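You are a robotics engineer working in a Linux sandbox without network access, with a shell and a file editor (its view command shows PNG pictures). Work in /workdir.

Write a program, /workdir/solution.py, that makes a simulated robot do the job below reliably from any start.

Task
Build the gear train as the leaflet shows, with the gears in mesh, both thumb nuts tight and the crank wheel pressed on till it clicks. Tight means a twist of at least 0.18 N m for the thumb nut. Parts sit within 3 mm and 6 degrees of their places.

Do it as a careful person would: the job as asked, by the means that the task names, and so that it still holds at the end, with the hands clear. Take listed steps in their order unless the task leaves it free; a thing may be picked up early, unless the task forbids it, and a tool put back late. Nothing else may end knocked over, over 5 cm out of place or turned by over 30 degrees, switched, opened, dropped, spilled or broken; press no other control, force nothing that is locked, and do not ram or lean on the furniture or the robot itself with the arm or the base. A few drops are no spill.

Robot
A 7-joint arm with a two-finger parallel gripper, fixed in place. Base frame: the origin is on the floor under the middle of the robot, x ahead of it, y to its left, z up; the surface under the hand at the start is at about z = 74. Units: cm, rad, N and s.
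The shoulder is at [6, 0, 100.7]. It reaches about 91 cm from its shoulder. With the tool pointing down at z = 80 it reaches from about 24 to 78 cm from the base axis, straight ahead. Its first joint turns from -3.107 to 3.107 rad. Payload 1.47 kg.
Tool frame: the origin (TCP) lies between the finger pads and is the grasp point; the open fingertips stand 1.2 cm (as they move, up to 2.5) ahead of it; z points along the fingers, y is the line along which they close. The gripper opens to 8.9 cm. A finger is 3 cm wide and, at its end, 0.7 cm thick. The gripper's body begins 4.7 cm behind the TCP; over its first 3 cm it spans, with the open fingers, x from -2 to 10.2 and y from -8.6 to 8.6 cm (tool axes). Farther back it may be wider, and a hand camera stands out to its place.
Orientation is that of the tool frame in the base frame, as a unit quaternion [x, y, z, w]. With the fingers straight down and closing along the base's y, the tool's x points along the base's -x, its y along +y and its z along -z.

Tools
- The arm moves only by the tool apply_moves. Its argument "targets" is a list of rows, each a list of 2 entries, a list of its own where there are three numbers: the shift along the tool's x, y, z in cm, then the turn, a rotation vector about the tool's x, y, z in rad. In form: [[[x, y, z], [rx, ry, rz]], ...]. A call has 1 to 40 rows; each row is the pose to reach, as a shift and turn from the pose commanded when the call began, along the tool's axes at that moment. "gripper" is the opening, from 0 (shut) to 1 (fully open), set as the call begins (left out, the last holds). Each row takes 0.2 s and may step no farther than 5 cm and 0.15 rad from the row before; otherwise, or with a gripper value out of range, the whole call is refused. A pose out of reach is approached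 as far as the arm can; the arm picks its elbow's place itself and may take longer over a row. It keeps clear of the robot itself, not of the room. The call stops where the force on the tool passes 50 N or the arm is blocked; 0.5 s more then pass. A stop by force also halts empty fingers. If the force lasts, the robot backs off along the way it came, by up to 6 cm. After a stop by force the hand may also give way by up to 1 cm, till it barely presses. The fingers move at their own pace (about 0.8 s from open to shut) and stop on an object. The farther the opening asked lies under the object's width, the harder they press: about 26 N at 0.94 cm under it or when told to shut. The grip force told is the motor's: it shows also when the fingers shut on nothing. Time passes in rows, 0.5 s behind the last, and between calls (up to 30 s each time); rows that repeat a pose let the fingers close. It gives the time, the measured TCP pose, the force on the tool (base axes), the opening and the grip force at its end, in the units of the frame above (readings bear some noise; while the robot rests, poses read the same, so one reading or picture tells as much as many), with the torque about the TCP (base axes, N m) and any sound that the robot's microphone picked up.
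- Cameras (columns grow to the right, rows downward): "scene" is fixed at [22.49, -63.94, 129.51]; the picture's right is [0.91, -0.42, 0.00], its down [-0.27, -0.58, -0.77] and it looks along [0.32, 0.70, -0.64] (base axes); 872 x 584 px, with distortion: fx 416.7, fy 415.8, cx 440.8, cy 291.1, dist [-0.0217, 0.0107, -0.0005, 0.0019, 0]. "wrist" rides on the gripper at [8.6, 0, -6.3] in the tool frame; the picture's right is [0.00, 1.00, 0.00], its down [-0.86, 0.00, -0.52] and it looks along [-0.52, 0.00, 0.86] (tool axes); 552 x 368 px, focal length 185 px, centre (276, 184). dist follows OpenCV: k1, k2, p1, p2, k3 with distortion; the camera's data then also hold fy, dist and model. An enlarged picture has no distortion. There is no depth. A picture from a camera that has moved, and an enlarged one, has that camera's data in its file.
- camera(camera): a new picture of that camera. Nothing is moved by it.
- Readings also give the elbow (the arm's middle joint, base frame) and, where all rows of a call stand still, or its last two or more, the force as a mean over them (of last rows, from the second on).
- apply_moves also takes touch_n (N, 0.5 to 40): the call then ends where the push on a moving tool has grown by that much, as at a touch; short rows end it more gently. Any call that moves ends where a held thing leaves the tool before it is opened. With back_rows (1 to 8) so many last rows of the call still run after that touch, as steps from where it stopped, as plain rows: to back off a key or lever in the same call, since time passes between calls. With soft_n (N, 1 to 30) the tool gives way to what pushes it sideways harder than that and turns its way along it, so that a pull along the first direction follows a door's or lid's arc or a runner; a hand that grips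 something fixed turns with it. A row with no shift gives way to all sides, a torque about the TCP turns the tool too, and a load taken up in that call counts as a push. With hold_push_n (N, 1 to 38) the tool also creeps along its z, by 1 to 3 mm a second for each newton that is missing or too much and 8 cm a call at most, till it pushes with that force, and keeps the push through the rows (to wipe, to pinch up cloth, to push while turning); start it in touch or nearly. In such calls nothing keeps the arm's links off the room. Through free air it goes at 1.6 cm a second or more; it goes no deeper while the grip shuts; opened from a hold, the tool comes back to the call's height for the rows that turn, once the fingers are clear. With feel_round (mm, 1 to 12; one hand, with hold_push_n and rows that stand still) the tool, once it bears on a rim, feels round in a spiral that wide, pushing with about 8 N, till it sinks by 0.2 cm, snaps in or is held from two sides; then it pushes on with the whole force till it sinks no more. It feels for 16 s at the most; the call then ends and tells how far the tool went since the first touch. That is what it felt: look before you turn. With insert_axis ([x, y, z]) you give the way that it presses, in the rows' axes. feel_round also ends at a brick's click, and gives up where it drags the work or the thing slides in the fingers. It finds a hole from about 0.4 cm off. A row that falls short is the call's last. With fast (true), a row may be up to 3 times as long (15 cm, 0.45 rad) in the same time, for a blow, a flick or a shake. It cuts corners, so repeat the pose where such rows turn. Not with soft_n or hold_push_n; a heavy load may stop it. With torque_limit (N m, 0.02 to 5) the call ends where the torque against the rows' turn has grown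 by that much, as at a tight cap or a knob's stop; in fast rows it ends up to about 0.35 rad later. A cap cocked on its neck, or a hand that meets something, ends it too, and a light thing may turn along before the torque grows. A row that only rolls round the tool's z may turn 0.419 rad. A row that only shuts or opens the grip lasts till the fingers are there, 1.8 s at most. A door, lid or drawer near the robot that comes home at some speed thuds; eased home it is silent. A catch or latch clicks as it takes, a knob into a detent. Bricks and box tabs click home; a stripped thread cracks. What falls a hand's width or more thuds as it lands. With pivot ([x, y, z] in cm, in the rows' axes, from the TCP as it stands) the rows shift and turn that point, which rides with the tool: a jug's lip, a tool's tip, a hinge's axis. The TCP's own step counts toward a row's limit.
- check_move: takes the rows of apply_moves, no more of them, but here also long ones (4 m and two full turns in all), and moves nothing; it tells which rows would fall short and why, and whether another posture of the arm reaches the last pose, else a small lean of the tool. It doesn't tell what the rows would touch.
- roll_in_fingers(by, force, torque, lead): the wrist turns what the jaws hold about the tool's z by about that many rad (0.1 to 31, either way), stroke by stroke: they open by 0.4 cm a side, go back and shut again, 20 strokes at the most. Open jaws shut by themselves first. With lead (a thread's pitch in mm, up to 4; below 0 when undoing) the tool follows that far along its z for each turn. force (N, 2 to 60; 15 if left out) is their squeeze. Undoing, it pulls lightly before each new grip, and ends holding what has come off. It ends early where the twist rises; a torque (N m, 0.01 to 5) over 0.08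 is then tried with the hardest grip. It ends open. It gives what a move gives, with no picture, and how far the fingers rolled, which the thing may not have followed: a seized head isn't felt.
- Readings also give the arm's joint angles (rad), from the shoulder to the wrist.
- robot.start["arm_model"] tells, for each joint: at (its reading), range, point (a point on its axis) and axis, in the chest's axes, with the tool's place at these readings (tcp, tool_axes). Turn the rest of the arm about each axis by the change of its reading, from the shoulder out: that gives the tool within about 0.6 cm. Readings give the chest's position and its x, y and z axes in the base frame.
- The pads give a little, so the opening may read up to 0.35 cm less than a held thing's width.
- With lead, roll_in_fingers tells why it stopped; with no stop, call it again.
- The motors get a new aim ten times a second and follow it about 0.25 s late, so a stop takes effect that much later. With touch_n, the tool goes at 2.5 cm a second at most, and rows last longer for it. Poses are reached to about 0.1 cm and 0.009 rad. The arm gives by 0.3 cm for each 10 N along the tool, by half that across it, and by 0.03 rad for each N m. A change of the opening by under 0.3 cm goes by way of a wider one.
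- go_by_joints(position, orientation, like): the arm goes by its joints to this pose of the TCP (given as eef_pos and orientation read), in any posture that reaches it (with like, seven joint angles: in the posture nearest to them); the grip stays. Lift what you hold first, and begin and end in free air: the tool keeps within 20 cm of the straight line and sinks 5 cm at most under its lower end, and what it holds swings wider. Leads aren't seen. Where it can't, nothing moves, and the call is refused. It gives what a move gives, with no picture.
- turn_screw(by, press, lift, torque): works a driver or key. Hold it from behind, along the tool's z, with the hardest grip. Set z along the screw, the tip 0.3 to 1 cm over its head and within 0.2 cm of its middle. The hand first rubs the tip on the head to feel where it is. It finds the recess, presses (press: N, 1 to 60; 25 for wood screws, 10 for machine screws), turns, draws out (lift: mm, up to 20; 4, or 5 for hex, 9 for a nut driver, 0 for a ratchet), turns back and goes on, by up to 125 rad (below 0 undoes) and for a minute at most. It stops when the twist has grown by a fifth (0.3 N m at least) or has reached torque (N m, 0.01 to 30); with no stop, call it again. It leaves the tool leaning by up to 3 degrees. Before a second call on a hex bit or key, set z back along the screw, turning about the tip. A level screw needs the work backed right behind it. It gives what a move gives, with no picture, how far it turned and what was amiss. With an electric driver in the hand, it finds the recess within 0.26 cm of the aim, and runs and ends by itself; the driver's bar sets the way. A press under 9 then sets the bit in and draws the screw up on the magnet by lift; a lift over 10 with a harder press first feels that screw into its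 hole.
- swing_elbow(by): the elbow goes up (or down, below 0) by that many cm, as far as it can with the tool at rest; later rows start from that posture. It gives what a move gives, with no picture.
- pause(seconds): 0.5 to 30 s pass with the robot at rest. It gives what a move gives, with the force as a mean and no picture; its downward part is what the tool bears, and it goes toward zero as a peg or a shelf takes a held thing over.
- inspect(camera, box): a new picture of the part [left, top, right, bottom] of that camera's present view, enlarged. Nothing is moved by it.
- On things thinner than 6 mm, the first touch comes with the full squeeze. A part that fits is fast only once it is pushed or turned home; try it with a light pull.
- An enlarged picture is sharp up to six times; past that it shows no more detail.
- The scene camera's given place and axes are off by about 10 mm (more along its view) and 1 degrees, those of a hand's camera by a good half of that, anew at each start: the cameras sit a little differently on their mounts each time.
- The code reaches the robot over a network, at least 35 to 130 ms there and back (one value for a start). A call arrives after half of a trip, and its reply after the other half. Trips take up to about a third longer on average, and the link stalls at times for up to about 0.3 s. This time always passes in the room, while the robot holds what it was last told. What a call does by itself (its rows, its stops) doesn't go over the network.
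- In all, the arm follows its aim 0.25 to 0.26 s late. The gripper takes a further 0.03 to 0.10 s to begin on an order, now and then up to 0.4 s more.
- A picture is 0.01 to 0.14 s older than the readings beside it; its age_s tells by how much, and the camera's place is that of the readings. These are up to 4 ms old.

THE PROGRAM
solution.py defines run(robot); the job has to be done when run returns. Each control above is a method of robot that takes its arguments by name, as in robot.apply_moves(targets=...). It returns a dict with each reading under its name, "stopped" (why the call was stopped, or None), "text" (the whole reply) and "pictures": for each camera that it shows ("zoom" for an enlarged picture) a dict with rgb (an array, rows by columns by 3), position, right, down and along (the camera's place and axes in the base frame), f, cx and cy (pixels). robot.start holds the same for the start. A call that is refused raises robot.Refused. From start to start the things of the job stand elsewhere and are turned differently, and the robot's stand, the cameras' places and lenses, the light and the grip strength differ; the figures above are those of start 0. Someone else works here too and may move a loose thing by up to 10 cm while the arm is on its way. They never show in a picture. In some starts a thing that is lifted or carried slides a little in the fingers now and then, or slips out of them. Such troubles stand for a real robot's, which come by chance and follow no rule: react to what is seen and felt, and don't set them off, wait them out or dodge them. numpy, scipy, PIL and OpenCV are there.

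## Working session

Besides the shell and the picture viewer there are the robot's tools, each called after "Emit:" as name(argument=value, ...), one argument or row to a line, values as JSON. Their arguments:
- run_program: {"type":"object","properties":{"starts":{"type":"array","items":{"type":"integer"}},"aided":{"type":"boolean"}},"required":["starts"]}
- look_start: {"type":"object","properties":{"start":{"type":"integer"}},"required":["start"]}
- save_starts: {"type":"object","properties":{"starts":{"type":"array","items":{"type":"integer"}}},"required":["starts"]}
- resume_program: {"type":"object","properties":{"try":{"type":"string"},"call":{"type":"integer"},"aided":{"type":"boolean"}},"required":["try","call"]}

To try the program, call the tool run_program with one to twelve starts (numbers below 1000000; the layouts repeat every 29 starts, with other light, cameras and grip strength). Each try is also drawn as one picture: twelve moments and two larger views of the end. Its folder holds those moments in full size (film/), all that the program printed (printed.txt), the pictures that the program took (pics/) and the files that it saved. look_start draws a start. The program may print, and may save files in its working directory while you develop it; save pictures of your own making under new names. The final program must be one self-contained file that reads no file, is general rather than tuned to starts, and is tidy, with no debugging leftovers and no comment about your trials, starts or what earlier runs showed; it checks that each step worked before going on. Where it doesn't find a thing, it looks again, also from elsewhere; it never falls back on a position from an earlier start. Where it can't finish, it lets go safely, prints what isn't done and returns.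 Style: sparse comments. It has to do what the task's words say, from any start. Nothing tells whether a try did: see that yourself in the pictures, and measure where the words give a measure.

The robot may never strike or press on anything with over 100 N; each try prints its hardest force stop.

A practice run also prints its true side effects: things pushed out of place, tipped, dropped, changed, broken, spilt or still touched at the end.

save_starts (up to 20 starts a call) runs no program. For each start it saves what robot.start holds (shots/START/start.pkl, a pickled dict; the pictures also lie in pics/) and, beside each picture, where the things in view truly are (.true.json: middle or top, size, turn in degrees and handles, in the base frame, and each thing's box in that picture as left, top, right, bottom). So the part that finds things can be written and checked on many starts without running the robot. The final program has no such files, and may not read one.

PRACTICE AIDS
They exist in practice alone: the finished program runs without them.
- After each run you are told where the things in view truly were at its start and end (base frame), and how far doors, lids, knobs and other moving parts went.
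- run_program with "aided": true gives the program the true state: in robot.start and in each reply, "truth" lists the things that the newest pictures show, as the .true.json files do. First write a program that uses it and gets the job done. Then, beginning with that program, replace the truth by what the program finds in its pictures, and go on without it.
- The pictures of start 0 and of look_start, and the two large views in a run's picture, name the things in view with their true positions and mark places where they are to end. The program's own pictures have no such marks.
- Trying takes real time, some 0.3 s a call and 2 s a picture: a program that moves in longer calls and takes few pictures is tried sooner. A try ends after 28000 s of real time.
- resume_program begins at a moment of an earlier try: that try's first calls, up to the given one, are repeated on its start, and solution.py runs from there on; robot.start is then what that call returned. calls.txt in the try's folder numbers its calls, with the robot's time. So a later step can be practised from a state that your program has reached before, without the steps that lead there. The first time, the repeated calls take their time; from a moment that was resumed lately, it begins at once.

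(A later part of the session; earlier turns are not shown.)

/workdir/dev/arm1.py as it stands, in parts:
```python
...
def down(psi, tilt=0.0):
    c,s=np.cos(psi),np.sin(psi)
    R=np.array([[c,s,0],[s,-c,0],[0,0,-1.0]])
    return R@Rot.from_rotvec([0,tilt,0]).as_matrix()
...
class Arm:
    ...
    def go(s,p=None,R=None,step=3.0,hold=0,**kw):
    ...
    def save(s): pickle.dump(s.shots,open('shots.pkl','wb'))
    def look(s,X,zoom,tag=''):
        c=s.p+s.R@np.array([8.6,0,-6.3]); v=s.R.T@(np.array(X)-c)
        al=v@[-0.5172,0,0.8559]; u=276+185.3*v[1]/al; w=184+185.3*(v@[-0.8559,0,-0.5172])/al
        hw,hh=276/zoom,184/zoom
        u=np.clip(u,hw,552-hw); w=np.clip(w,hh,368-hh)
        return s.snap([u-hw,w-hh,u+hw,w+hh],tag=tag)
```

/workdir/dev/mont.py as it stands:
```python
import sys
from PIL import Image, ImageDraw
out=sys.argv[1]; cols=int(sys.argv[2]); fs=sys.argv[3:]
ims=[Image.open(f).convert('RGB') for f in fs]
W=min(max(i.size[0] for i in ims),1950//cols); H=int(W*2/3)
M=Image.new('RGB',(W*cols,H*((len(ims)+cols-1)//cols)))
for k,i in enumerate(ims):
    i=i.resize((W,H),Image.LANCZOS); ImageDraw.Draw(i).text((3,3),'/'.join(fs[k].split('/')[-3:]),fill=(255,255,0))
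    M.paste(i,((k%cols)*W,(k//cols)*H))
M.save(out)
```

View /workdir/pics/m.png

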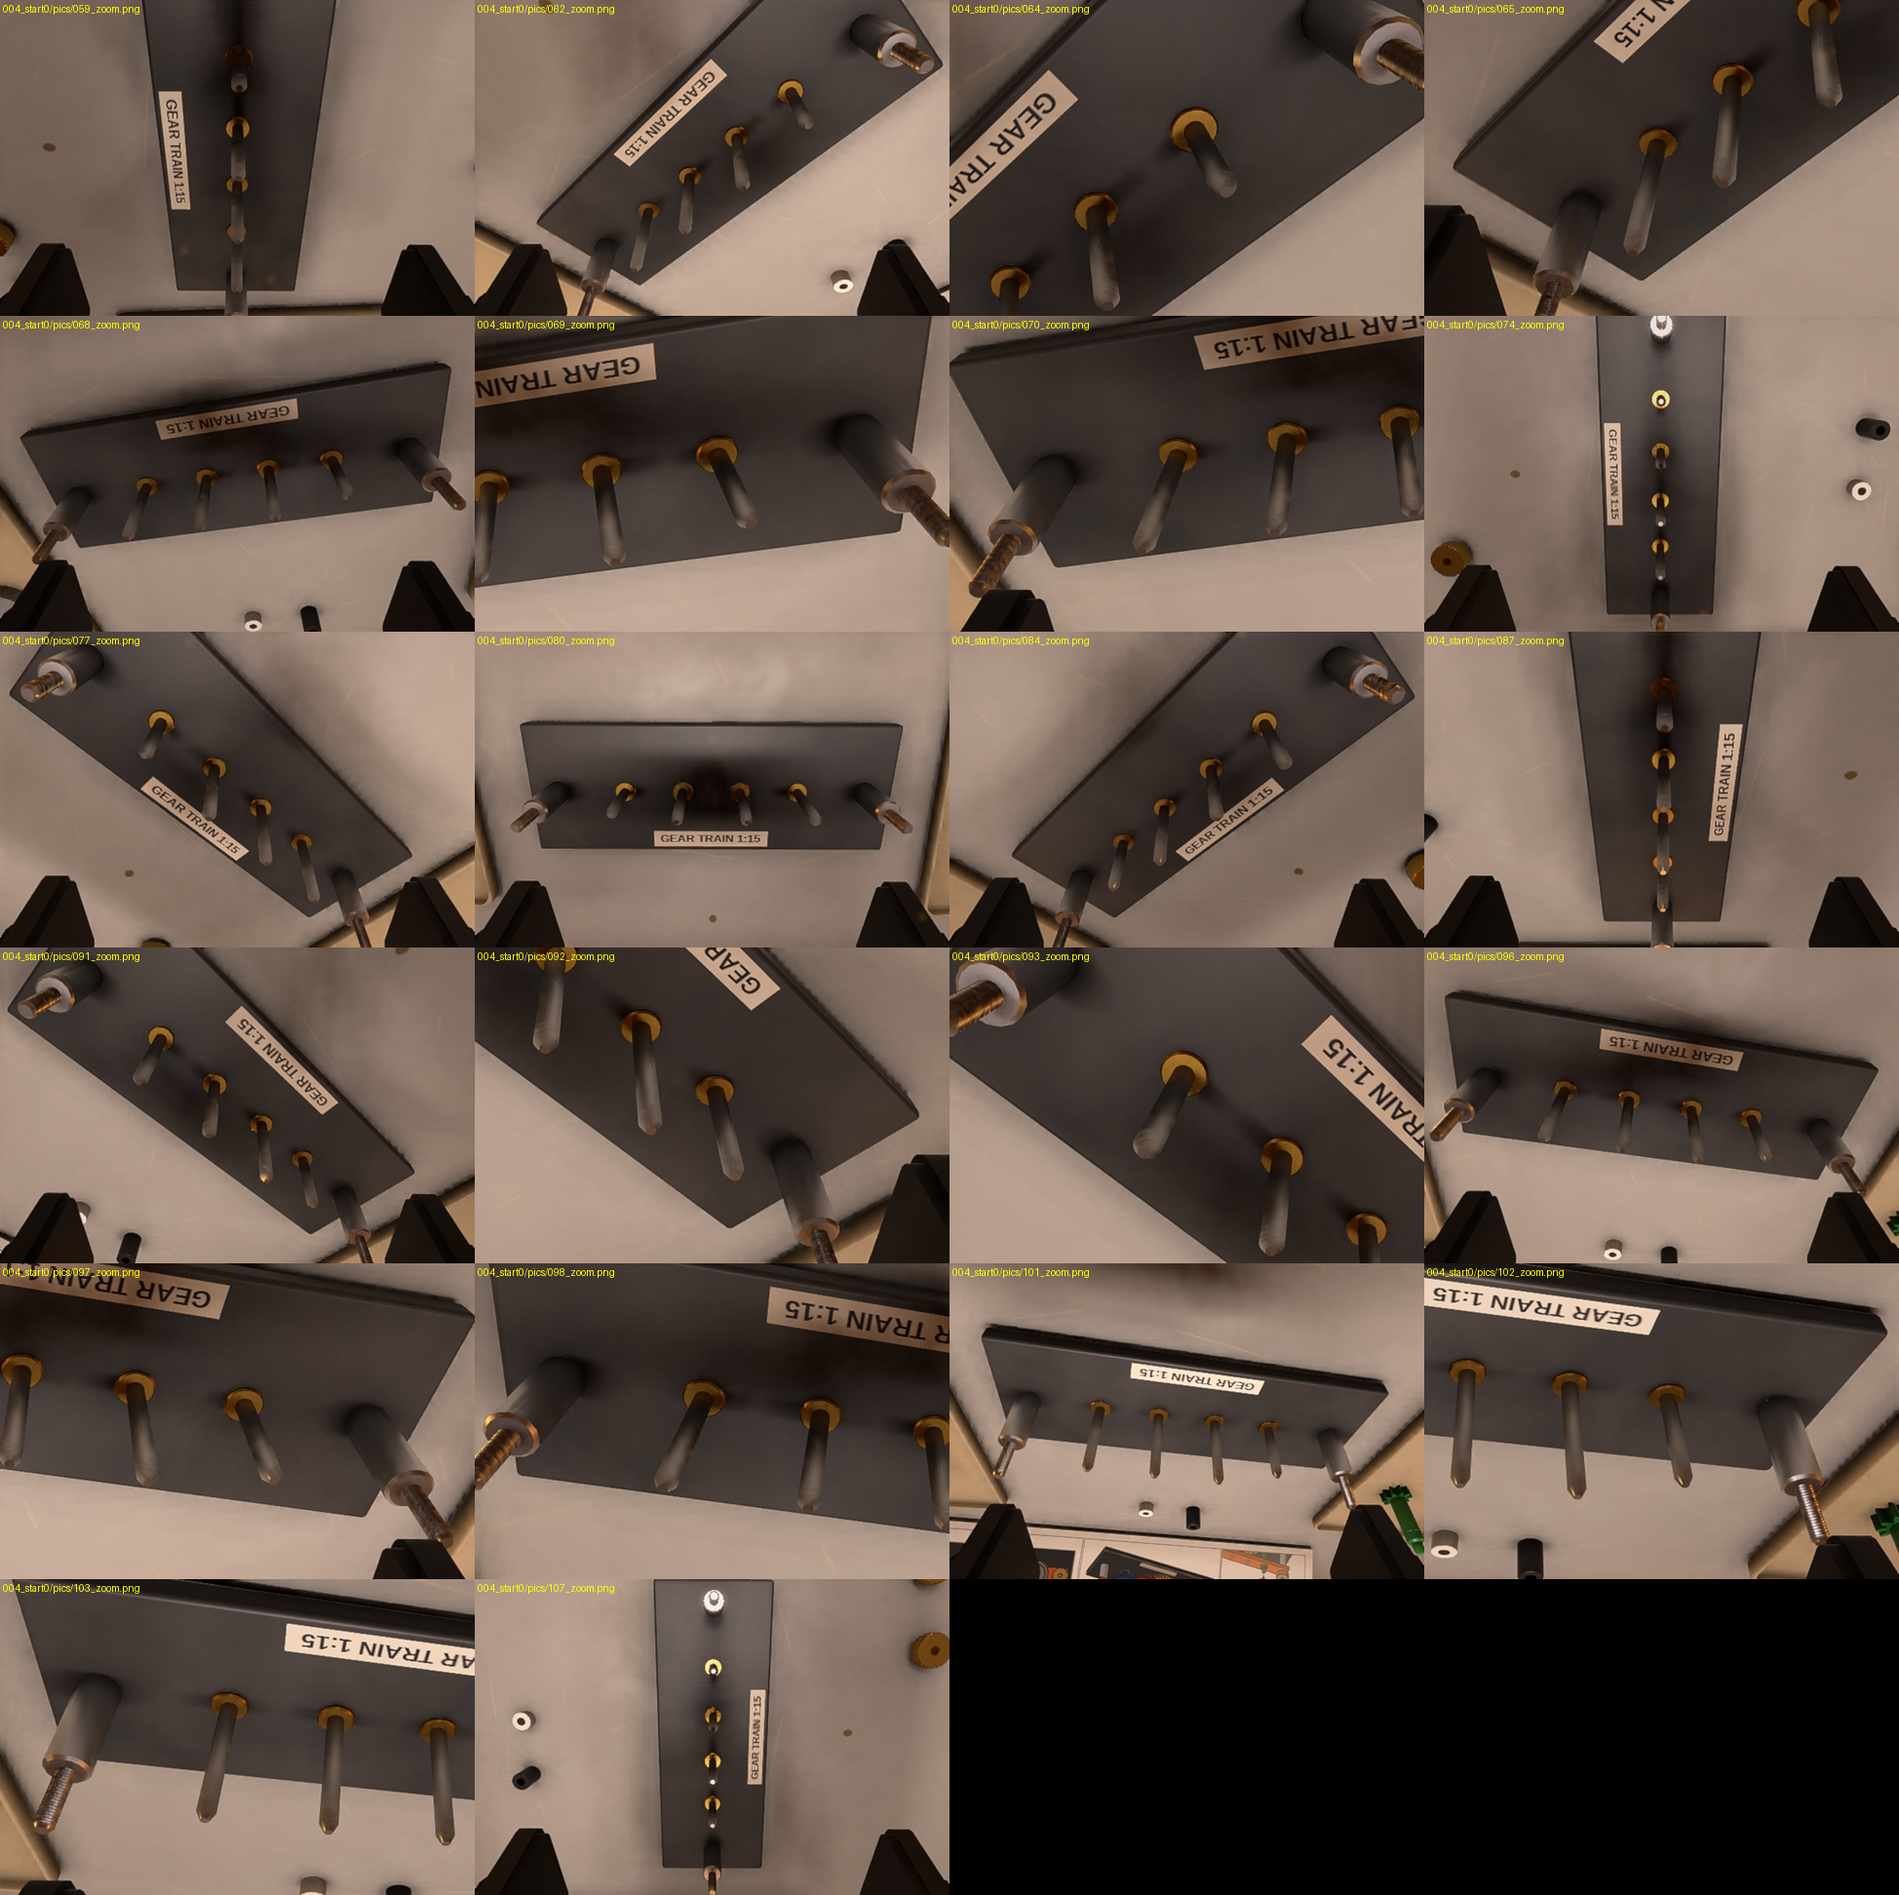

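```bash
cd /workdir; cat > dev/v0.py <<'E'
import numpy as np, cv2, pickle
from scipy.spatial.transform import Rotation as Rot
from scipy.optimize import least_squares
from scipy.ndimage import map_coordinates, gaussian_filter
class View:
    def __init__(s,P,fix=np.zeros(6)):
        s.P=P; s.rgb=P['rgb']; s.f=P['f']; s.c=np.array([P['cx'],P['cy']])
        A=np.array([P['right'],P['down'],P['along']]).T
        U,_,Vt=np.linalg.svd(A); s.A0=U@Vt; s.p0=np.array(P['position'],float); s.set(fix)
    def set(s,fix):
        s.A=s.A0@Rot.from_rotvec(fix[3:6]).as_matrix(); s.p=s.p0+s.A0@fix[:3]
        s.k=1+(fix[6] if len(fix)>6 else 0)
        return s
    def px(s,X):
        v=(np.asarray(X)-s.p)@s.A
        return s.c+s.k*s.f*v[...,:2]/v[...,2:3]-0.5
    def ray(s,u):
        u=(np.asarray(u,float)+0.5-s.c)/s.f/s.k
        return np.concatenate([u,np.ones(u.shape[:-1]+(1,))],-1)@s.A.T
    def on(s,u,z):
        r=s.ray(u); return s.p+r*((z-s.p[2])/r[...,2:3])
def tri(vs,us):
    A=np.zeros((3,3));b=np.zeros(3)
    for v,u in zip(vs,us):
        r=v.ray(u); r/=np.linalg.norm(r); M=np.eye(3)-np.outer(r,r); A+=M;b+=M@v.p
    return np.linalg.solve(A,b)
E
cat > dev/t1.py <<'E'
from v0 import *
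S=pickle.load(open('../runs/004_start0/shots.pkl','rb'))
V=[View(P) for P in S if P['f']>300]
def edges(v,X,T,rng):
    u=v.px(X); t=v.px(X+0.01*T)-u; t/=np.linalg.norm(t,axis=1)[:,None]; n=np.c_[-t[:,1],t[:,0]]
    s=np.arange(-rng,rng+.01,.25)
    g=(v.rgb.astype(float)).mean(2); g=gaussian_filter(g,0.8)
    pts=u[:,None]+s[None,:,None]*n[:,None]
    I=map_coordinates(g,[pts[...,1],pts[...,0]],order=1,cval=np.nan)
    ok=np.isfinite(I).all(1)
    return u,n,s,np.nan_to_num(np.gradient(I,axis=1)),ok
def rect(q):
    x,y,z,a,L,W=q
    c,s=np.cos(a),np.sin(a); ex=np.array([c,s,0]);ey=np.array([-s,c,0]);o=np.array([x,y,z])
    C=[o+i*L/2*ex+j*W/2*ey for i,j in((-1,-1),(1,-1),(1,1),(-1,1))]
    X=[];T=[]
    for i in range(4):
        n=30 if i%2==0 else 8
        for k in np.linspace(.12,.88,n): X.append(C[i]+(C[(i+1)%4]-C[i])*k);T.append(C[(i+1)%4]-C[i])
    return np.array(X),np.array(T),np.array(C)
# init with blobs
obs=[]
for v in V:
    g=v.rgb.mean(2); u=v.px([55,-2,75])
    m=(g>cv2.threshold(g.astype(np.uint8),0,255,cv2.THRESH_OTSU)[0]).astype(np.uint8)
    n,l,st,ce=cv2.connectedComponentsWithStats(m)
    for i in range(1,n):
        if st[i,0]<2 or st[i,1]<2 or st[i,0]+st[i,2]>550 or st[i,1]+st[i,3]>366 or st[i,4]<800: continue
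        P=v.on(np.argwhere(l==i)[:,::-1],75)[:,:2]
        r=cv2.minAreaRect(P.astype(np.float32))
        if 6<max(r[1])<9 and 1<min(r[1])<2.2:
            b=cv2.boxPoints(r); c=b.mean(0); b=b[np.argsort(np.arctan2(b[:,1]-c[1],b[:,0]-c[0]))]
            obs.append((v,v.px(np.c_[b,np.full(4,75)]))); print(np.round(r[0],2),np.round(r[1],2),r[2])
def res(p):
    C=rect(p[6:])[2]; c=C.mean(0); C=C[np.argsort(np.arctan2(C[:,1]-c[1],C[:,0]-c[0]))]
    return np.concatenate([(v.set(p[:6]).px(C)-u).ravel() for v,u in obs])
p=least_squares(res,[0]*6+[55,-2,75,np.pi/2,7,1.4],loss='soft_l1').x;print(p,res(p).std())
for free in (0,1):
  pp=np.r_[p[:6],0,p[6:]]
  for it in range(3):
    O=[]
    X,T,C=rect(pp[7:])
    for v in V:
        v.set(pp[:7]); u,n,s,G,ok=edges(v,X,T,4)
        sg=np.sign(((v.px(C.mean(0))-u)*n).sum(1)); G=G*sg[:,None]
        k=G.argmax(1); w=np.clip(G-0.5*G.max(1)[:,None],0,None); d=(w*s).sum(1)/(w.sum(1)+1e-9)
        ok&=G.max(1)>3
        O.append((v,ok,u+n*d[:,None],n))
    def res2(p,sep=False):
        X=rect(p[7:])[0]; fx=p[:7].copy(); fx[6]*=free
        r=[((v.set(fx).px(X)-u)*n).sum(1)[ok] for v,ok,u,n in O]
        return r if sep else np.concatenate(r+[[p[6]*1e-3]])
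    pp=least_squares(res2,pp,loss='cauchy',f_scale=.5).x
  print(np.round(pp,4)); print([round(float(np.sqrt((r**2).mean())),2) for r in res2(pp,1) if len(r)])
  if not free: np.save('fix004.npy',pp[:6])
E
cd dev; python3 t1.py
```

```text
[54.47 -2.56] [8.04 1.25] 89.64490509033203
[54.87 -2.36] [8.05 1.22] 89.60669708251953
[54.52 -2.37] [7.89 1.27] 89.65313720703125
[54.06 -2.39] [8.04 1.25] 89.57778930664062
[54.05 -1.98] [7.95 1.2 ] 89.53841400146484
[54.01 -1.55] [8.05 1.25] 89.7366714477539
[54.44 -1.41] [8.07 1.24] 89.62327575683594
[54.86 -1.54] [8.05 1.22] 89.73759460449219
[55.3  -1.79] [8.13 1.32] 89.52146911621094
[54.52 -1.57] [7.86 1.28] 89.82828521728516
[-3.66619349e-02 -3.09962551e-01  3.98659876e-01 -6.95484118e-04
  1.16477079e-03 -4.49682389e-03  5.46262856e+01 -1.98440785e+00
  7.53562534e+01  1.56942876e+00  7.65613087e+00  1.18699699e+00] 0.3011593170393488
[-3.35000e-02 -2.36700e-01  5.67100e-01  3.20000e-03  1.20000e-03
 -5.70000e-03 -0.00000e+00  5.46519e+01 -1.98420e+00  7.53378e+01
  1.57060e+00  7.57370e+00  1.13260e+00]
[0.27, 0.13, 0.25, 0.21, 0.16, 0.32, 0.86, 0.14, 0.33, 0.23, 0.5, 0.22, 0.09, 0.13, 0.39, 0.43, 0.73, 0.64, 0.17, 0.14, 0.2, 0.18]
[-2.95000e-02 -2.44400e-01  5.90300e-01  2.60000e-03  1.00000e-03
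 -7.00000e-03  1.97000e-02  5.47180e+01 -1.98900e+00  7.53268e+01
  1.57190e+00  7.42910e+00  1.11320e+00]
[0.24, 0.17, 0.33, 0.28, 0.18, 0.3, 0.86, 0.13, 0.33, 0.21, 0.5, 0.22, 0.1, 0.18, 0.43, 0.41, 0.68, 0.6, 0.18, 0.13, 0.13, 0.16]
```

```bash
cd /workdir/dev; cat > t2.py <<'E'
from v0 import *
S=pickle.load(open('../runs/004_start0/shots.pkl','rb'))
fix=np.load('fix004.npy')
V=[View(P,fix) for P in S if P['f']>300]
# side elevation on plane x=58
def rect(v,fn,a,b):
    A,B=np.meshgrid(a,b); u=v.px(fn(A,B)).astype(np.float32)
    return cv2.remap(v.rgb,u[...,0],u[...,1],cv2.INTER_CUBIC)
a=np.arange(-14,10,1/80); b=np.arange(81.5,74.5,-1/80)
out=[]
for k in (18,19,20):
    im=rect(V[k],lambda A,B:np.stack([A*0+58,A,B],-1),a,b)
    im=(255*(im/255.)**.6).astype(np.uint8)
    for z in np.arange(75,81.5,1): 
        y=int((81.5-z)*80); im[y,::4]=(0,255,0); cv2.putText(im,str(z),(0,y),0,.5,(0,255,0))
    for x in np.arange(-11,12):
        X=int((x-2+14)*80); im[::4,X]=(0,255,255); cv2.putText(im,str(x),(X,15),0,.5,(0,255,255))
    out.append(im)
cv2.imwrite('../pics/m.png',np.vstack(out)[...,::-1])
E
python3 t2.py
```

```text
(no output)
```

View /workdir/pics/m.png

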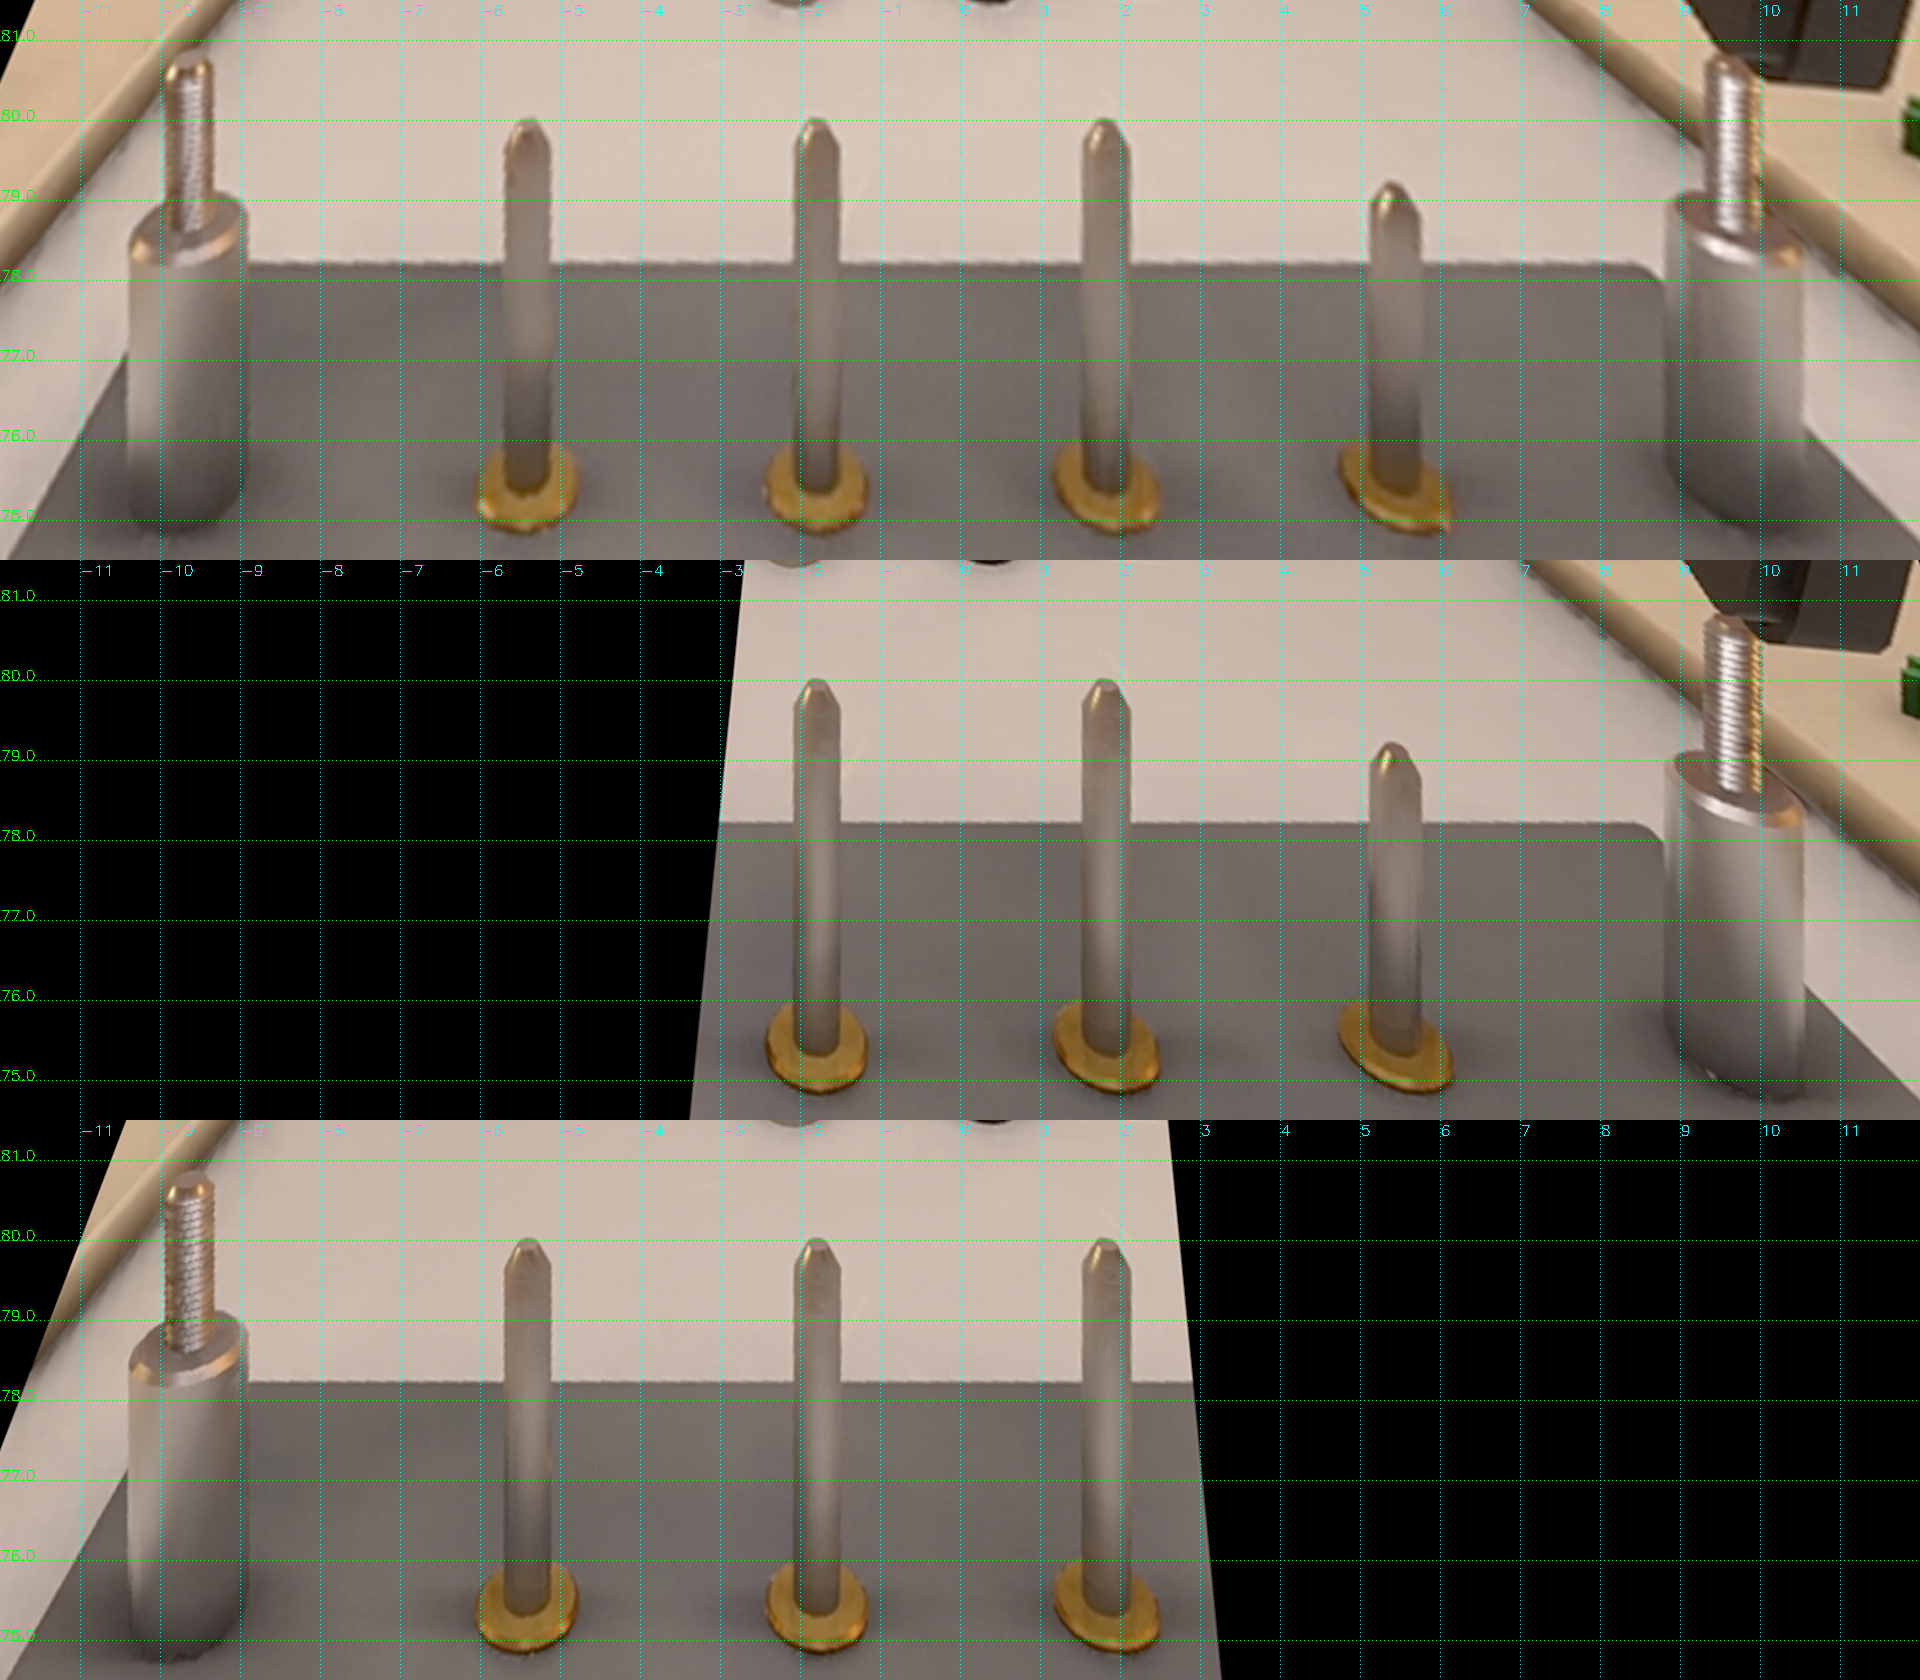

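```bash
cd /workdir; cat dev/arm1.py > solution.py; cat >> solution.py <<'E'
def run(robot):
    a=Arm(robot)
    R=down(np.pi/2)
    a.go([45,5,90],R)
    for g in (1,.7,.5,.3,.16,0):
        a.go([45,5,80],gripper=g,hold=4)
        a.look(a.p+[0,0,-2],2 if g>.4 else 4,'fingers%.2f'%g)
        r=a.go([45,5,74],touch_n=3,step=.5); print(r['text'][:400]); print('TOUCH',g,a.p, robot.pause(seconds=1)['text'][:200])
        r=a.go(hold=3,hold_push_n=4); print('PUSH',a.p,r['text'][:100]); a.cp=a.p.copy()
    for k in range(6):
        a.go([45,5,86])
        p=a.p.copy(); a.go(hold=3,hold_push_n=4); print('creep',a.p-p); a.cp[2]=a.p[2]
    for k in range(6):
        a.go([45,5,86])
        p=a.p.copy(); a.go([45,5,85.4],touch_n=4,step=1); print('touch',a.p-p)
    a.go([45,5,90],gripper=1)
    T=dict(short=[72.8,-3.2,74.5],long=[72.9,1.4,74.9],pinion=[65.5,18,77.1],blue=[68.9,27.2,75],yellow=[53.1,27.2,75.3],red=[43.7,21,74.9],nut=[41.9,-8.7,74.7],crank=[67.5,-21.8,75.9])
    for n,X in T.items():
        X=np.array(X)
        az=np.degrees(np.arctan2(X[1],X[0]-6))
        for psi,tilt,dist in ((az+160,.45,15),(az+160,-.45,13)):
            R=down(np.radians(psi),tilt)
            al=R@np.array([-0.5172,0,0.8559])
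            p=X-al*dist-R@np.array([8.6,0,-6.3])
            if p[2]<84: p=p-al*(84-p[2])/-al[2]
            a.go(p,R)
            a.look(X,4 if n in('pinion','blue','yellow','red','crank') else 6,n)
        a.go([a.cp[0],a.cp[1],90],down(np.radians(psi)))
    a.go([62,-31,88],down(np.radians(-90),.5))
    a.go([62,-30,88]); 
    for x in (55,62,69): a.look([x,-31,75],4,'bridge')
    a.save()
E
```

```text
(no output)
```

Emit:
run_program(
  starts=[0],
)

```text
start 0: the program ran to its end; ended at 134 s after 102 calls; force stops 1, the hardest at 50 N; side effects: none; picture: runs/005_start0/film.png
truly, at the start (base frame, cm): short spacer middle [72.8, -3.2, 74.5], turned 105.0 degrees; long spacer middle [72.9, 1.4, 74.9], turned 43.0 degrees; drive pinion middle [65.5, 18.0, 77.1], turned -94.0 degrees; yellow double gear middle [53.1, 27.2, 75.3], turned -88.0 degrees; red double gear middle [43.7, 21.0, 74.9], turned -55.0 degrees; blue output gear middle [68.9, 27.2, 75.0], turned -85.0 degrees; bridge plate middle [62.0, -31.1, 74.8], turned 3.0 degrees; thumb nut middle [42.6, -14.5, 74.7], turned -46.0 degrees; thumb nut middle [41.9, -8.7, 74.7], turned -64.0 degrees; crank wheel middle [67.5, -21.8, 75.9], turned -155.0 degrees; gear tray middle [61.0, 23.0, 74.6], turned -90.0 degrees; gear train base middle [58.0, -2.0, 77.3], turned -90.0 degrees
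truly, at the end (base frame, cm): short spacer middle [72.8, -3.2, 74.5], turned 105.0 degrees; long spacer middle [72.9, 1.4, 74.9], turned 43.0 degrees; drive pinion middle [65.5, 18.0, 77.1], turned -94.0 degrees; yellow double gear middle [53.1, 27.2, 75.3], turned -88.0 degrees; red double gear middle [43.7, 21.0, 74.9], turned -55.0 degrees; blue output gear middle [68.9, 27.2, 75.0], turned -85.0 degrees; bridge plate middle [62.0, -31.1, 74.8], turned 3.0 degrees; thumb nut middle [42.6, -14.5, 74.7], turned -46.0 degrees; thumb nut middle [41.9, -8.7, 74.7], turned -64.0 degrees; crank wheel middle [67.5, -21.8, 75.9], turned -155.0 degrees; fittings tray middle [61.7, -26.1, 74.6], turned -87.0 degrees; gear train base middle [58.0, -2.0, 77.3], turned -90.0 degrees; gear train leaflet middle [88.7, -4.2, 87.3], turned -91.0 degrees
1 26.83 84.  ] err [-3.54  1.47 -1.1 ] rot err [-0.0673 -0.2864 -0.2782] None F [0.0, -0.6, -1.4] gap 8.91 0.1 t 99.4 []
go [62.61 26.83 90.  ] err [-5.17  2.39 -1.05] rot err [-0.0681 -0.2881 -0.2759] None F [0.3, 0.2, 0.0] gap 8.91 0.1 t 101.8 []
go [56.35 27.77 84.  ] err [-2.59  3.23 -2.63] rot err [-0.0655 -0.2865 -0.2785] None F [0.1, -0.4, -0.2] gap 8.91 0.1 t 103.4 []
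go [47.35 26.18 84.  ] err [-2.49  5.48 -5.22] rot err [-0.0713 -0.2893 -0.2756] None F [-0.2, 1.0, -0.2] gap 8.91 0.0 t 105.7 []
go [47.35 26.18 90.  ] err [-4.03  6.07 -5.46] rot err [-0.0697 -0.289  -0.2737] None F [0.5, 0.0, 0.5] gap 8.91 0.1 t 107.3 []
go [46.93 21.52 84.  ] err [-3.68  5.75 -5.29] rot err [-0.0657 -0.2898 -0.2738] None F [-1.2, 1.1, 0.1] gap 8.91 0.1 t 108.8 []
go [37.33 19.98 84.  ] err [-3.09  8.27 -7.8 ] rot err [-0.0575 -0.2944 -0.2835] None F [1.7, 0.3, 7.5] gap 8.91 0.6 t 111.0 []
go [37.33 19.98 90.  ] err [-5.07  8.89 -8.32] rot err [-0.0678 -0.2903 -0.2765] None F [0.4, -0.6, -0.5] gap 8.91 0.0 t 112.5 []
go [ 44.6 -10.5  84. ] err [-12.38   7.5   -4.94] rot err [-0.0631 -0.2902 -0.2772] None F [0.0, 0.0, -0.7] gap 8.91 0.1 t 115.4 []
go [36.27 -4.95 84.  ] err [-6.93  5.58 -6.24] rot err [ 0.2437  0.0696 -0.2429] None F [0.3, -0.3, 0.1] gap 8.91 0.0 t 117.1 ['out of reach, approached as far as the arm can']
go [36.27 -4.95 90.  ] err [-6.65  4.18 -6.4 ] rot err [ 0.2442  0.0648 -0.2418] None F [-0.1, 0.8, 0.2] gap 8.91 0.1 t 118.7 []
go [ 70.09 -23.94  84.  ] err [-22.13   7.68  -8.09] rot err [ 0.1164  0.006  -0.2391] stopped in row 11: the force on the tool passed its limit at 50 N (the readings are from after the stop); the commanded pose is now the measured one F [-0.5, 0.8, 2.3] gap 8.94 0.1 t 121.4 ['stops so far', 'stopped in row 11']
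go [ 63.7  -18.67  84.  ] err [-1.2  -4.52 -0.42] rot err [ 0.1223 -0.0055 -0.2299] None F [-0.7, -0.5, -0.6] gap 8.87 0.0 t 123.6 ['stops so far']
go [ 63.7  -18.67  90.  ] err [-1.3  -5.23 -0.54] rot err [ 0.1224 -0.0035 -0.2301] None F [0.6, -1.0, 0.8] gap 8.87 0.2 t 125.3 ['stops so far']
go [ 62.85 -24.83  89.  ] err [-2.66 -4.84 -1.51] rot err [ 0.1251 -0.0036 -0.2308] None F [-0.1, 0.8, -0.4] gap 8.87 0.0 t 129.2 ['stops so far']
go [ 62. -31.  88.] err [-3.89 -4.2  -2.02] rot err [ 0.1214 -0.0032 -0.2304] None F [-0.3, -0.6, -0.1] gap 8.87 0.0 t 133.0 ['stops so far']
go [ 62. -30.  88.] err [-3.65 -4.3  -1.96] rot err [ 0.1186 -0.0032 -0.2303] None F [0.3, -0.2, -1.1] gap 8.87 0.1 t 133.8 ['stops so far']
```

```bash
cd /workdir; grep -v -e '^joint' -e '^elbow' -e '^chest' -e '^orient' -e '^torque' runs/005_start0/printed.txt | cut -c1-200 | head -150; python3 dev/mont.py pics/m.png 4 $(ls runs/005_start0/pics/*zoom.png)
```

```text
go [45.  5. 90.] err [-0.23 -0.08  0.15] rot err [ 0.0042 -0.0014  0.0028] None F [0.8, -1.1, -0.1] gap 8.88 0.0 t 2.9 []
go [45.  5. 80.] err [-0.04 -0.13  0.06] rot err [ 0.0014  0.0014 -0.0028] None F [-0.7, -0.2, 0.6] gap 8.88 0.0 t 5.1 ['mean force']
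go [45.  5. 74.] err [0.   0.03 1.23] rot err [ 0.      0.     -0.0028] stopped in row 12: the force on the tool changed by as much as was asked; the commanded pose now lies on the row's line, as far 
t: 8.2
eef_pos: [45.0, 5.03, 75.23]
force: [-0.2, 0.0, 0.0]
finger_gap: 8.88
finger_force: 0.1
TOUCH 1 [45.    5.03 75.23] t: 9.9
eef_pos: [44.93, 5.09, 75.24]
force: [-0.4, 0.3, -0.1]
mean force: [-0.09, -0.21, 0.3]
finger_gap: 8.88
finger_force: 0.0
go [45.    5.03 75.23] err [-0.04  0.06  0.  ] rot err [ 0.      0.     -0.0028] None F [-1.8, -0.2, 5.3] gap 8.92 0.3 t 11.3 ['mean force']
PUSH [44.96  5.09 75.23] t: 11.3
eef_pos: [44.96, 5.09, 75.23]
force: [-1.8, -0.2, 5.3]
go [45.  5. 80.] err [-0.11  0.09 -0.26] rot err [ 0.      0.0028 -0.0028] None F [0.0, -0.2, 0.0] gap 6.2 0.0 t 13.2 ['mean force']
go [45.  5. 74.] err [0.05 0.02 2.07] rot err [ 0.      0.0028 -0.0028] stopped in row 9: the force on the tool changed by as much as was asked; the commanded pose now lies on the row's line, as far a
t: 15.8
eef_pos: [45.05, 5.02, 76.07]
force: [0.0, -0.6, 1.4]
finger_gap: 6.2
finger_force: 0.1
TOUCH 0.7 [45.05  5.02 76.07] t: 17.4
eef_pos: [45.05, 5.02, 76.07]
force: [-0.7, 0.5, 0.4]
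mean force: [-0.09, 0.27, 0.81]
finger_gap: 6.2
finger_force: 0.2
go [45.05  5.02 76.07] err [ 0.01 -0.04 -0.02] rot err [ 0.      0.0028 -0.0014] None F [-1.4, 0.1, 6.0] gap 6.25 0.7 t 18.9 ['mean force']
PUSH [45.06  4.98 76.05] t: 18.9
eef_pos: [45.06, 4.98, 76.05]
force: [-1.4, 0.1,
go [45.  5. 80.] err [ 0.02  0.04 -0.03] rot err [ 0.      0.0028 -0.0014] None F [-0.3, -0.6, 0.1] gap 4.43 0.2 t 20.7 ['mean force']
go [45.  5. 74.] err [-0.13  0.    2.37] rot err [ 0.      0.0028 -0.0014] stopped in row 9: the force on the tool changed by as much as was asked; the commanded pose now lies on the row's line, as fa
t: 23.3
eef_pos: [44.87, 5.0, 76.37]
force: [-1.1, -0.3, 2.0]
finger_gap: 4.43
finger_force: 0.0
TOUCH 0.5 [44.87  5.   76.37] t: 24.9
eef_pos: [44.96, 4.97, 76.36]
force: [1.0, 0.6, -0.1]
mean force: [-0.24, 0.22, 0.12]
finger_gap: 4.43
finger_force: 0
go [44.87  5.   76.37] err [ 0.12 -0.03 -0.02] rot err [ 0.      0.     -0.0014] None F [-1.3, -0.4, 4.7] gap 4.43 0.1 t 26.4 ['mean force']
PUSH [44.99  4.97 76.35] t: 26.4
eef_pos: [44.99, 4.97, 76.35]
force: [-1.3, -0.4, 4.7]
go [45.  5. 80.] err [-0.27  0.17 -0.14] rot err [ 0.      0.0028 -0.0014] None F [-0.4, 0.5, 0.9] gap 2.65 0.1 t 28.2 ['mean force']
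go [45.  5. 74.] err [0.08 0.06 2.51] rot err [ 0.      0.0028 -0.0014] stopped in row 8: the force on the tool changed by as much as was asked; the commanded pose now lies on the row's line, as far a
t: 30.7
eef_pos: [45.08, 5.06, 76.51]
force: [-1.1, -1.0, 1.1]
finger_gap: 2.65
finger_force: 0.0
TOUCH 0.3 [45.08  5.06 76.51] t: 32.3
eef_pos: [45.08, 5.06, 76.51]
force: [0.8, 1.1, -0.2]
mean force: [-0.18, 0.03, 0.68]
finger_gap: 2.65
finger_force: 0.0
go [45.08  5.06 76.51] err [0.02 0.   0.  ] rot err [ 0.      0.     -0.0028] None F [-1.1, -1.0, 4.0] gap 2.58 0.1 t 33.8 ['mean force']
PUSH [45.1   5.06 76.51] t: 33.8
eef_pos: [45.1, 5.06, 76.51]
force: [-1.1, -1.0, 4.0]

go [45.  5. 80.] err [ 0.1  -0.08 -0.15] rot err [ 0.      0.0028 -0.0028] None F [-0.6, -0.2, -0.9] gap 1.35 0.0 t 35.6 ['mean force']
go [45.  5. 74.] err [-0.06 -0.06  2.52] rot err [-0.0014  0.0014 -0.0028] stopped in row 9: the force on the tool changed by as much as was asked; the commanded pose now lies on the row's line, as fa
t: 38.1
eef_pos: [44.94, 4.94, 76.52]
force: [0.5, -0.3, 0.7]
finger_gap: 1.35
finger_force: 0.0
TOUCH 0.16 [44.94  4.94 76.52] t: 39.8
eef_pos: [44.94, 4.98, 76.52]
force: [0.0, 0.6, -0.6]
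mean force: [-0.01, -0.1, -0.14]
finger_gap: 1.35
finger_force: 0.
go [44.94  4.94 76.52] err [ 0.07  0.07 -0.02] rot err [ 0.      0.     -0.0028] None F [-1.2, -1.2, 4.7] gap 1.35 0.1 t 41.2 ['mean force']
PUSH [45.01  5.01 76.5 ] t: 41.2
eef_pos: [45.01, 5.01, 76.5]
force: [-1.2, -1.2, 4.7]

go [45.  5. 80.] err [-0.1  -0.09 -0.1 ] rot err [ 0.      0.     -0.0028] None F [0.1, 0.1, 0.4] gap 0.0 20.7 t 43.1 ['mean force']
go [45.  5. 74.] err [-0.02  0.12  2.45] rot err [ 0.      0.     -0.0028] stopped in row 8: the force on the tool changed by as much as was asked; the commanded pose now lies on the row's line, as fa
t: 45.5
eef_pos: [44.98, 5.12, 76.45]
force: [1.2, 0.8, 0.9]
finger_gap: 0.0
finger_force: 21.1
TOUCH 0 [44.98  5.12 76.45] t: 47.2
eef_pos: [44.97, 5.11, 76.45]
force: [1.2, 0.1, -0.9]
mean force: [0.18, 0.01, -0.08]
finger_gap: 0.0
finger_force: 21.6
go [44.98  5.12 76.45] err [ 0.   -0.01 -0.01] rot err [ 0.      0.     -0.0028] None F [-0.9, -0.6, 2.5] gap 0.0 21.0 t 48.6 ['mean force']
PUSH [44.98  5.11 76.44] t: 48.6
eef_pos: [44.98, 5.11, 76.44]
force: [-0.9, -0.6, 2.5]
go [45.  5. 86.] err [-0.18 -0.01 -0.15] rot err [-0.     -0.0028 -0.0028] None F [0.7, 0.5, 0.3] gap 0.0 20.7 t 50.1 []
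go [45.  5. 86.] err [-0.2   0.02 -0.87] rot err [ 0.      0.0028 -0.0028] None F [0.0, -0.3, 0.3] gap 0.0 20.7 t 51.5 ['mean force']
creep [-0.02  0.03 -0.72]
go [45.  5. 86.] err [-0.06 -0.09 -0.05] rot err [ 0.      0.     -0.0028] None F [-0.7, 0.3, 0.2] gap 0.0 21.1 t 52.4 []
go [45.  5. 86.] err [-0.03 -0.06 -0.64] rot err [ 0.      0.0028 -0.0028] None F [-0.1, -0.3, -0.1] gap 0.0 20.9 t 53.8 ['mean force']
creep [ 0.03  0.03 -0.59]
go [45.  5. 86.] err [-0.05 -0.09 -0.15] rot err [ 0.      0.     -0.0028] None F [0.0, 0.4, -0.5] gap 0.0 20.8 t 54.6 []
go [45.  5. 86.] err [-0.03 -0.09 -0.84] rot err [ 0.      0.0028 -0.0028] None F [-0.1, 0.7, -0.8] gap 0.0 21.1 t 56.1 ['mean force']
creep [ 0.02  0.   -0.69]
go [45.  5. 86.] err [-0.05  0.   -0.02] rot err [ 0.      0.     -0.0028] None F [-0.1, 0.6, 0.6] gap 0.0 21.1 t 56.9 []
go [45.  5. 86.] err [-0.05 -0.09 -0.74] rot err [ 0.      0.0028 -0.0028] None F [-0.1, 0.5, -0.6] gap 0.0 21.1 t 58.4 ['mean force']
creep [ 0.   -0.09 -0.72]
go [45.  5. 86.] err [ 0.01 -0.02  0.  ] rot err [ 0.      0.     -0.0028] None F [-0.9, 0.9, -1.1] gap 0.0 21.1 t 59.2 []
go [45.  5. 86.] err [ 0.04 -0.03 -0.63] rot err [ 0.      0.0028 -0.0028] None F [0.5, -0.2, -0.3] gap 0.0 20.8 t 60.7 ['mean force']
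creep [ 0.03 -0.01 -0.63]
go [45.  5. 86.] err [ 0.06  0.05 -0.01] rot err [ 0.      0.     -0.0028] None F [-0.6, -0.1, 0.2] gap 0.0 20.5 t 61.5 []
go [45.  5. 86.] err [ 0.01  0.08 -0.68] rot err [ 0.      0.0028 -0.0028] None F [-0.1, 0.1, -0.8] gap 0.0 21.5 t 63.0 ['mean force']
creep [-0.05  0.03 -0.67]
go [45.  5. 86.] err [ 0.05  0.15 -0.05] rot err [ 0.      0.     -0.0028] None F [0.3, -0.1, 0.7] gap 0.0 20.4 t 63.8 []
go [45.   5.  85.4] err [ 0.09  0.07 -0.03] rot err [ 0.      0.0028 -0.0028] None F [0.1, 0.2, 0.0] gap 0.0 20.8 t 64.7 []
touch [ 0.04 -0.08 -0.58]
go [45.  5. 86.] err [ 0.13  0.17 -0.01] rot err [ 0.      0.     -0.0028] None F [0.4, 0.0, 0.6] gap 0.0 21.1 t 65.5 []
go [45.   5.  85.4] err [0.13 0.19 0.11] rot err [ 0.      0.0028 -0.0028] None F [-0.2, -0.2, -0.1] gap 0.0 21.1 t 66.4 []
touch [ 0.    0.02 -0.48]
go [45.  5. 86.] err [0.08 0.07 0.07] rot err [ 0.      0.     -0.0028] None F [0.7, -0.4, -0.5] gap 0.0 21.1 t 67.3 []
go [45.   5.  85.4] err [ 0.03  0.12 -0.04] rot err [ 0.      0.0028 -0.0028] None F [-0.5, 1.1, 0.0] gap 0.0 21.1 t 68.2 []
touch [-0.05  0.05 -0.71]
go [45.  5. 86.] err [-0.01  0.1  -0.02] rot err [ 0.      0.     -0.0028] None F [0.3, -0.1, 0.5] gap 0.0 20.9 t 69.0 []
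go [45.   5.  85.4] err [ 0.02  0.13 -0.01] rot err [ 0.      0.0028 -0.0028] None F [1.6, -0.2, -0.1] gap 0.0 20.8 t 69.9 []
touch [ 0.03  0.03 -0.59]
go [45.  5. 86.] err [-0.02  0.09  0.07] rot err [ 0.      0.     -0.0028] None F [0.2, -0.5, 0.7] gap 0.0 21.0 t 70.8 []
go [45.   5.  85.4] err [-0.01 -0.01  0.  ] rot err [ 0.      0.0028 -0.0028] None F [-0.1, -0.4, -1.0] gap 0.0 21.0 t 71.6 []
touch [ 0.01 -0.1  -0.67]
go [45.  5. 86.] err [ 0.03  0.12 -0.07] rot err [ 0.      0.     -0.0028] None F [0.2, 0.2, 0.8] gap 0.0 21.6 t 72.5 []
go [45.   5.  85.4] err [ 0.12  0.04 -0.01] rot err [ 0.      0.0028 -0.0028] None F [-0.3, 0.1, -0.1] gap 0.0 20.7 t 73.4 []
touch [ 0.09 -0.08 -0.54]
go [45.  5. 90.] err [-0.09  0.16  0.19] rot err [ 0.0042 -0.0014 -0.0028] None F [-0.4, -0.5, 0.2] gap 8.25 0.1 t 74.4 []
go [75.78 -4.45 84.  ] err [-5.99  2.01  1.08] rot err [-0.0461 -0.0769 -0.2285] None F [0.0, -0.9, -0.4] gap 8.91 0.1 t 77.3 ['out of reach, approached as far as the arm can']
go [66.28 -0.47 84.  ] err [-4.87  3.9   0.22] rot err [-0.0405 -0.0798 -0.2265] None F [-1.0, -0.3, 0.4] gap 8.91 0.0 t 79.7 []
go [66.28 -0.47 90.  ] err [-5.21  4.16  0.33] rot err [-0.0421 -0.0774 -0.2211] None F [0.2, -0.3, 1.3] gap 8.91 0.2 t 81.4 []
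go [75.99  0.35 84.  ] err [-5.65  1.81  1.38] rot err [-0.0522 -0.1023 -0.2257] None F [-0.1, -0.5, -0.1] gap 8.91 0.2 t 83.1 ['out of reach, approached as far as the arm can']
go [66.79  3.48 84.  ] err [-4.5   3.87  0.06] rot err [-0.054  -0.1035 -0.2298] None F [-0.2, -0.2, -0.8] gap 8.91 0.2 t 86.2 []
go [66.79  3.48 90.  ] err [-5.27  4.07  0.  ] rot err [-0.0556 -0.1026 -0.2257] None F [0.3, 0.2, -0.1] gap 8.91 0.1 t 88.7 []
go [68.97 17.81 84.  ] err [-1.45  2.11  0.12] rot err [-0.0608 -0.1243 -0.2407] None F [0.6, -0.1, 0.2] gap 8.91 0.1 t 91.3 ['out of reach, approached as far as the arm can']
go [62.43 18.17 84.  ] err [-1.26  3.86 -0.7 ] rot err [-0.0579 -0.1218 -0.2377] None F [0.2, 0.1, 0.1] gap 8.91 0.1 t 93.9 []
```

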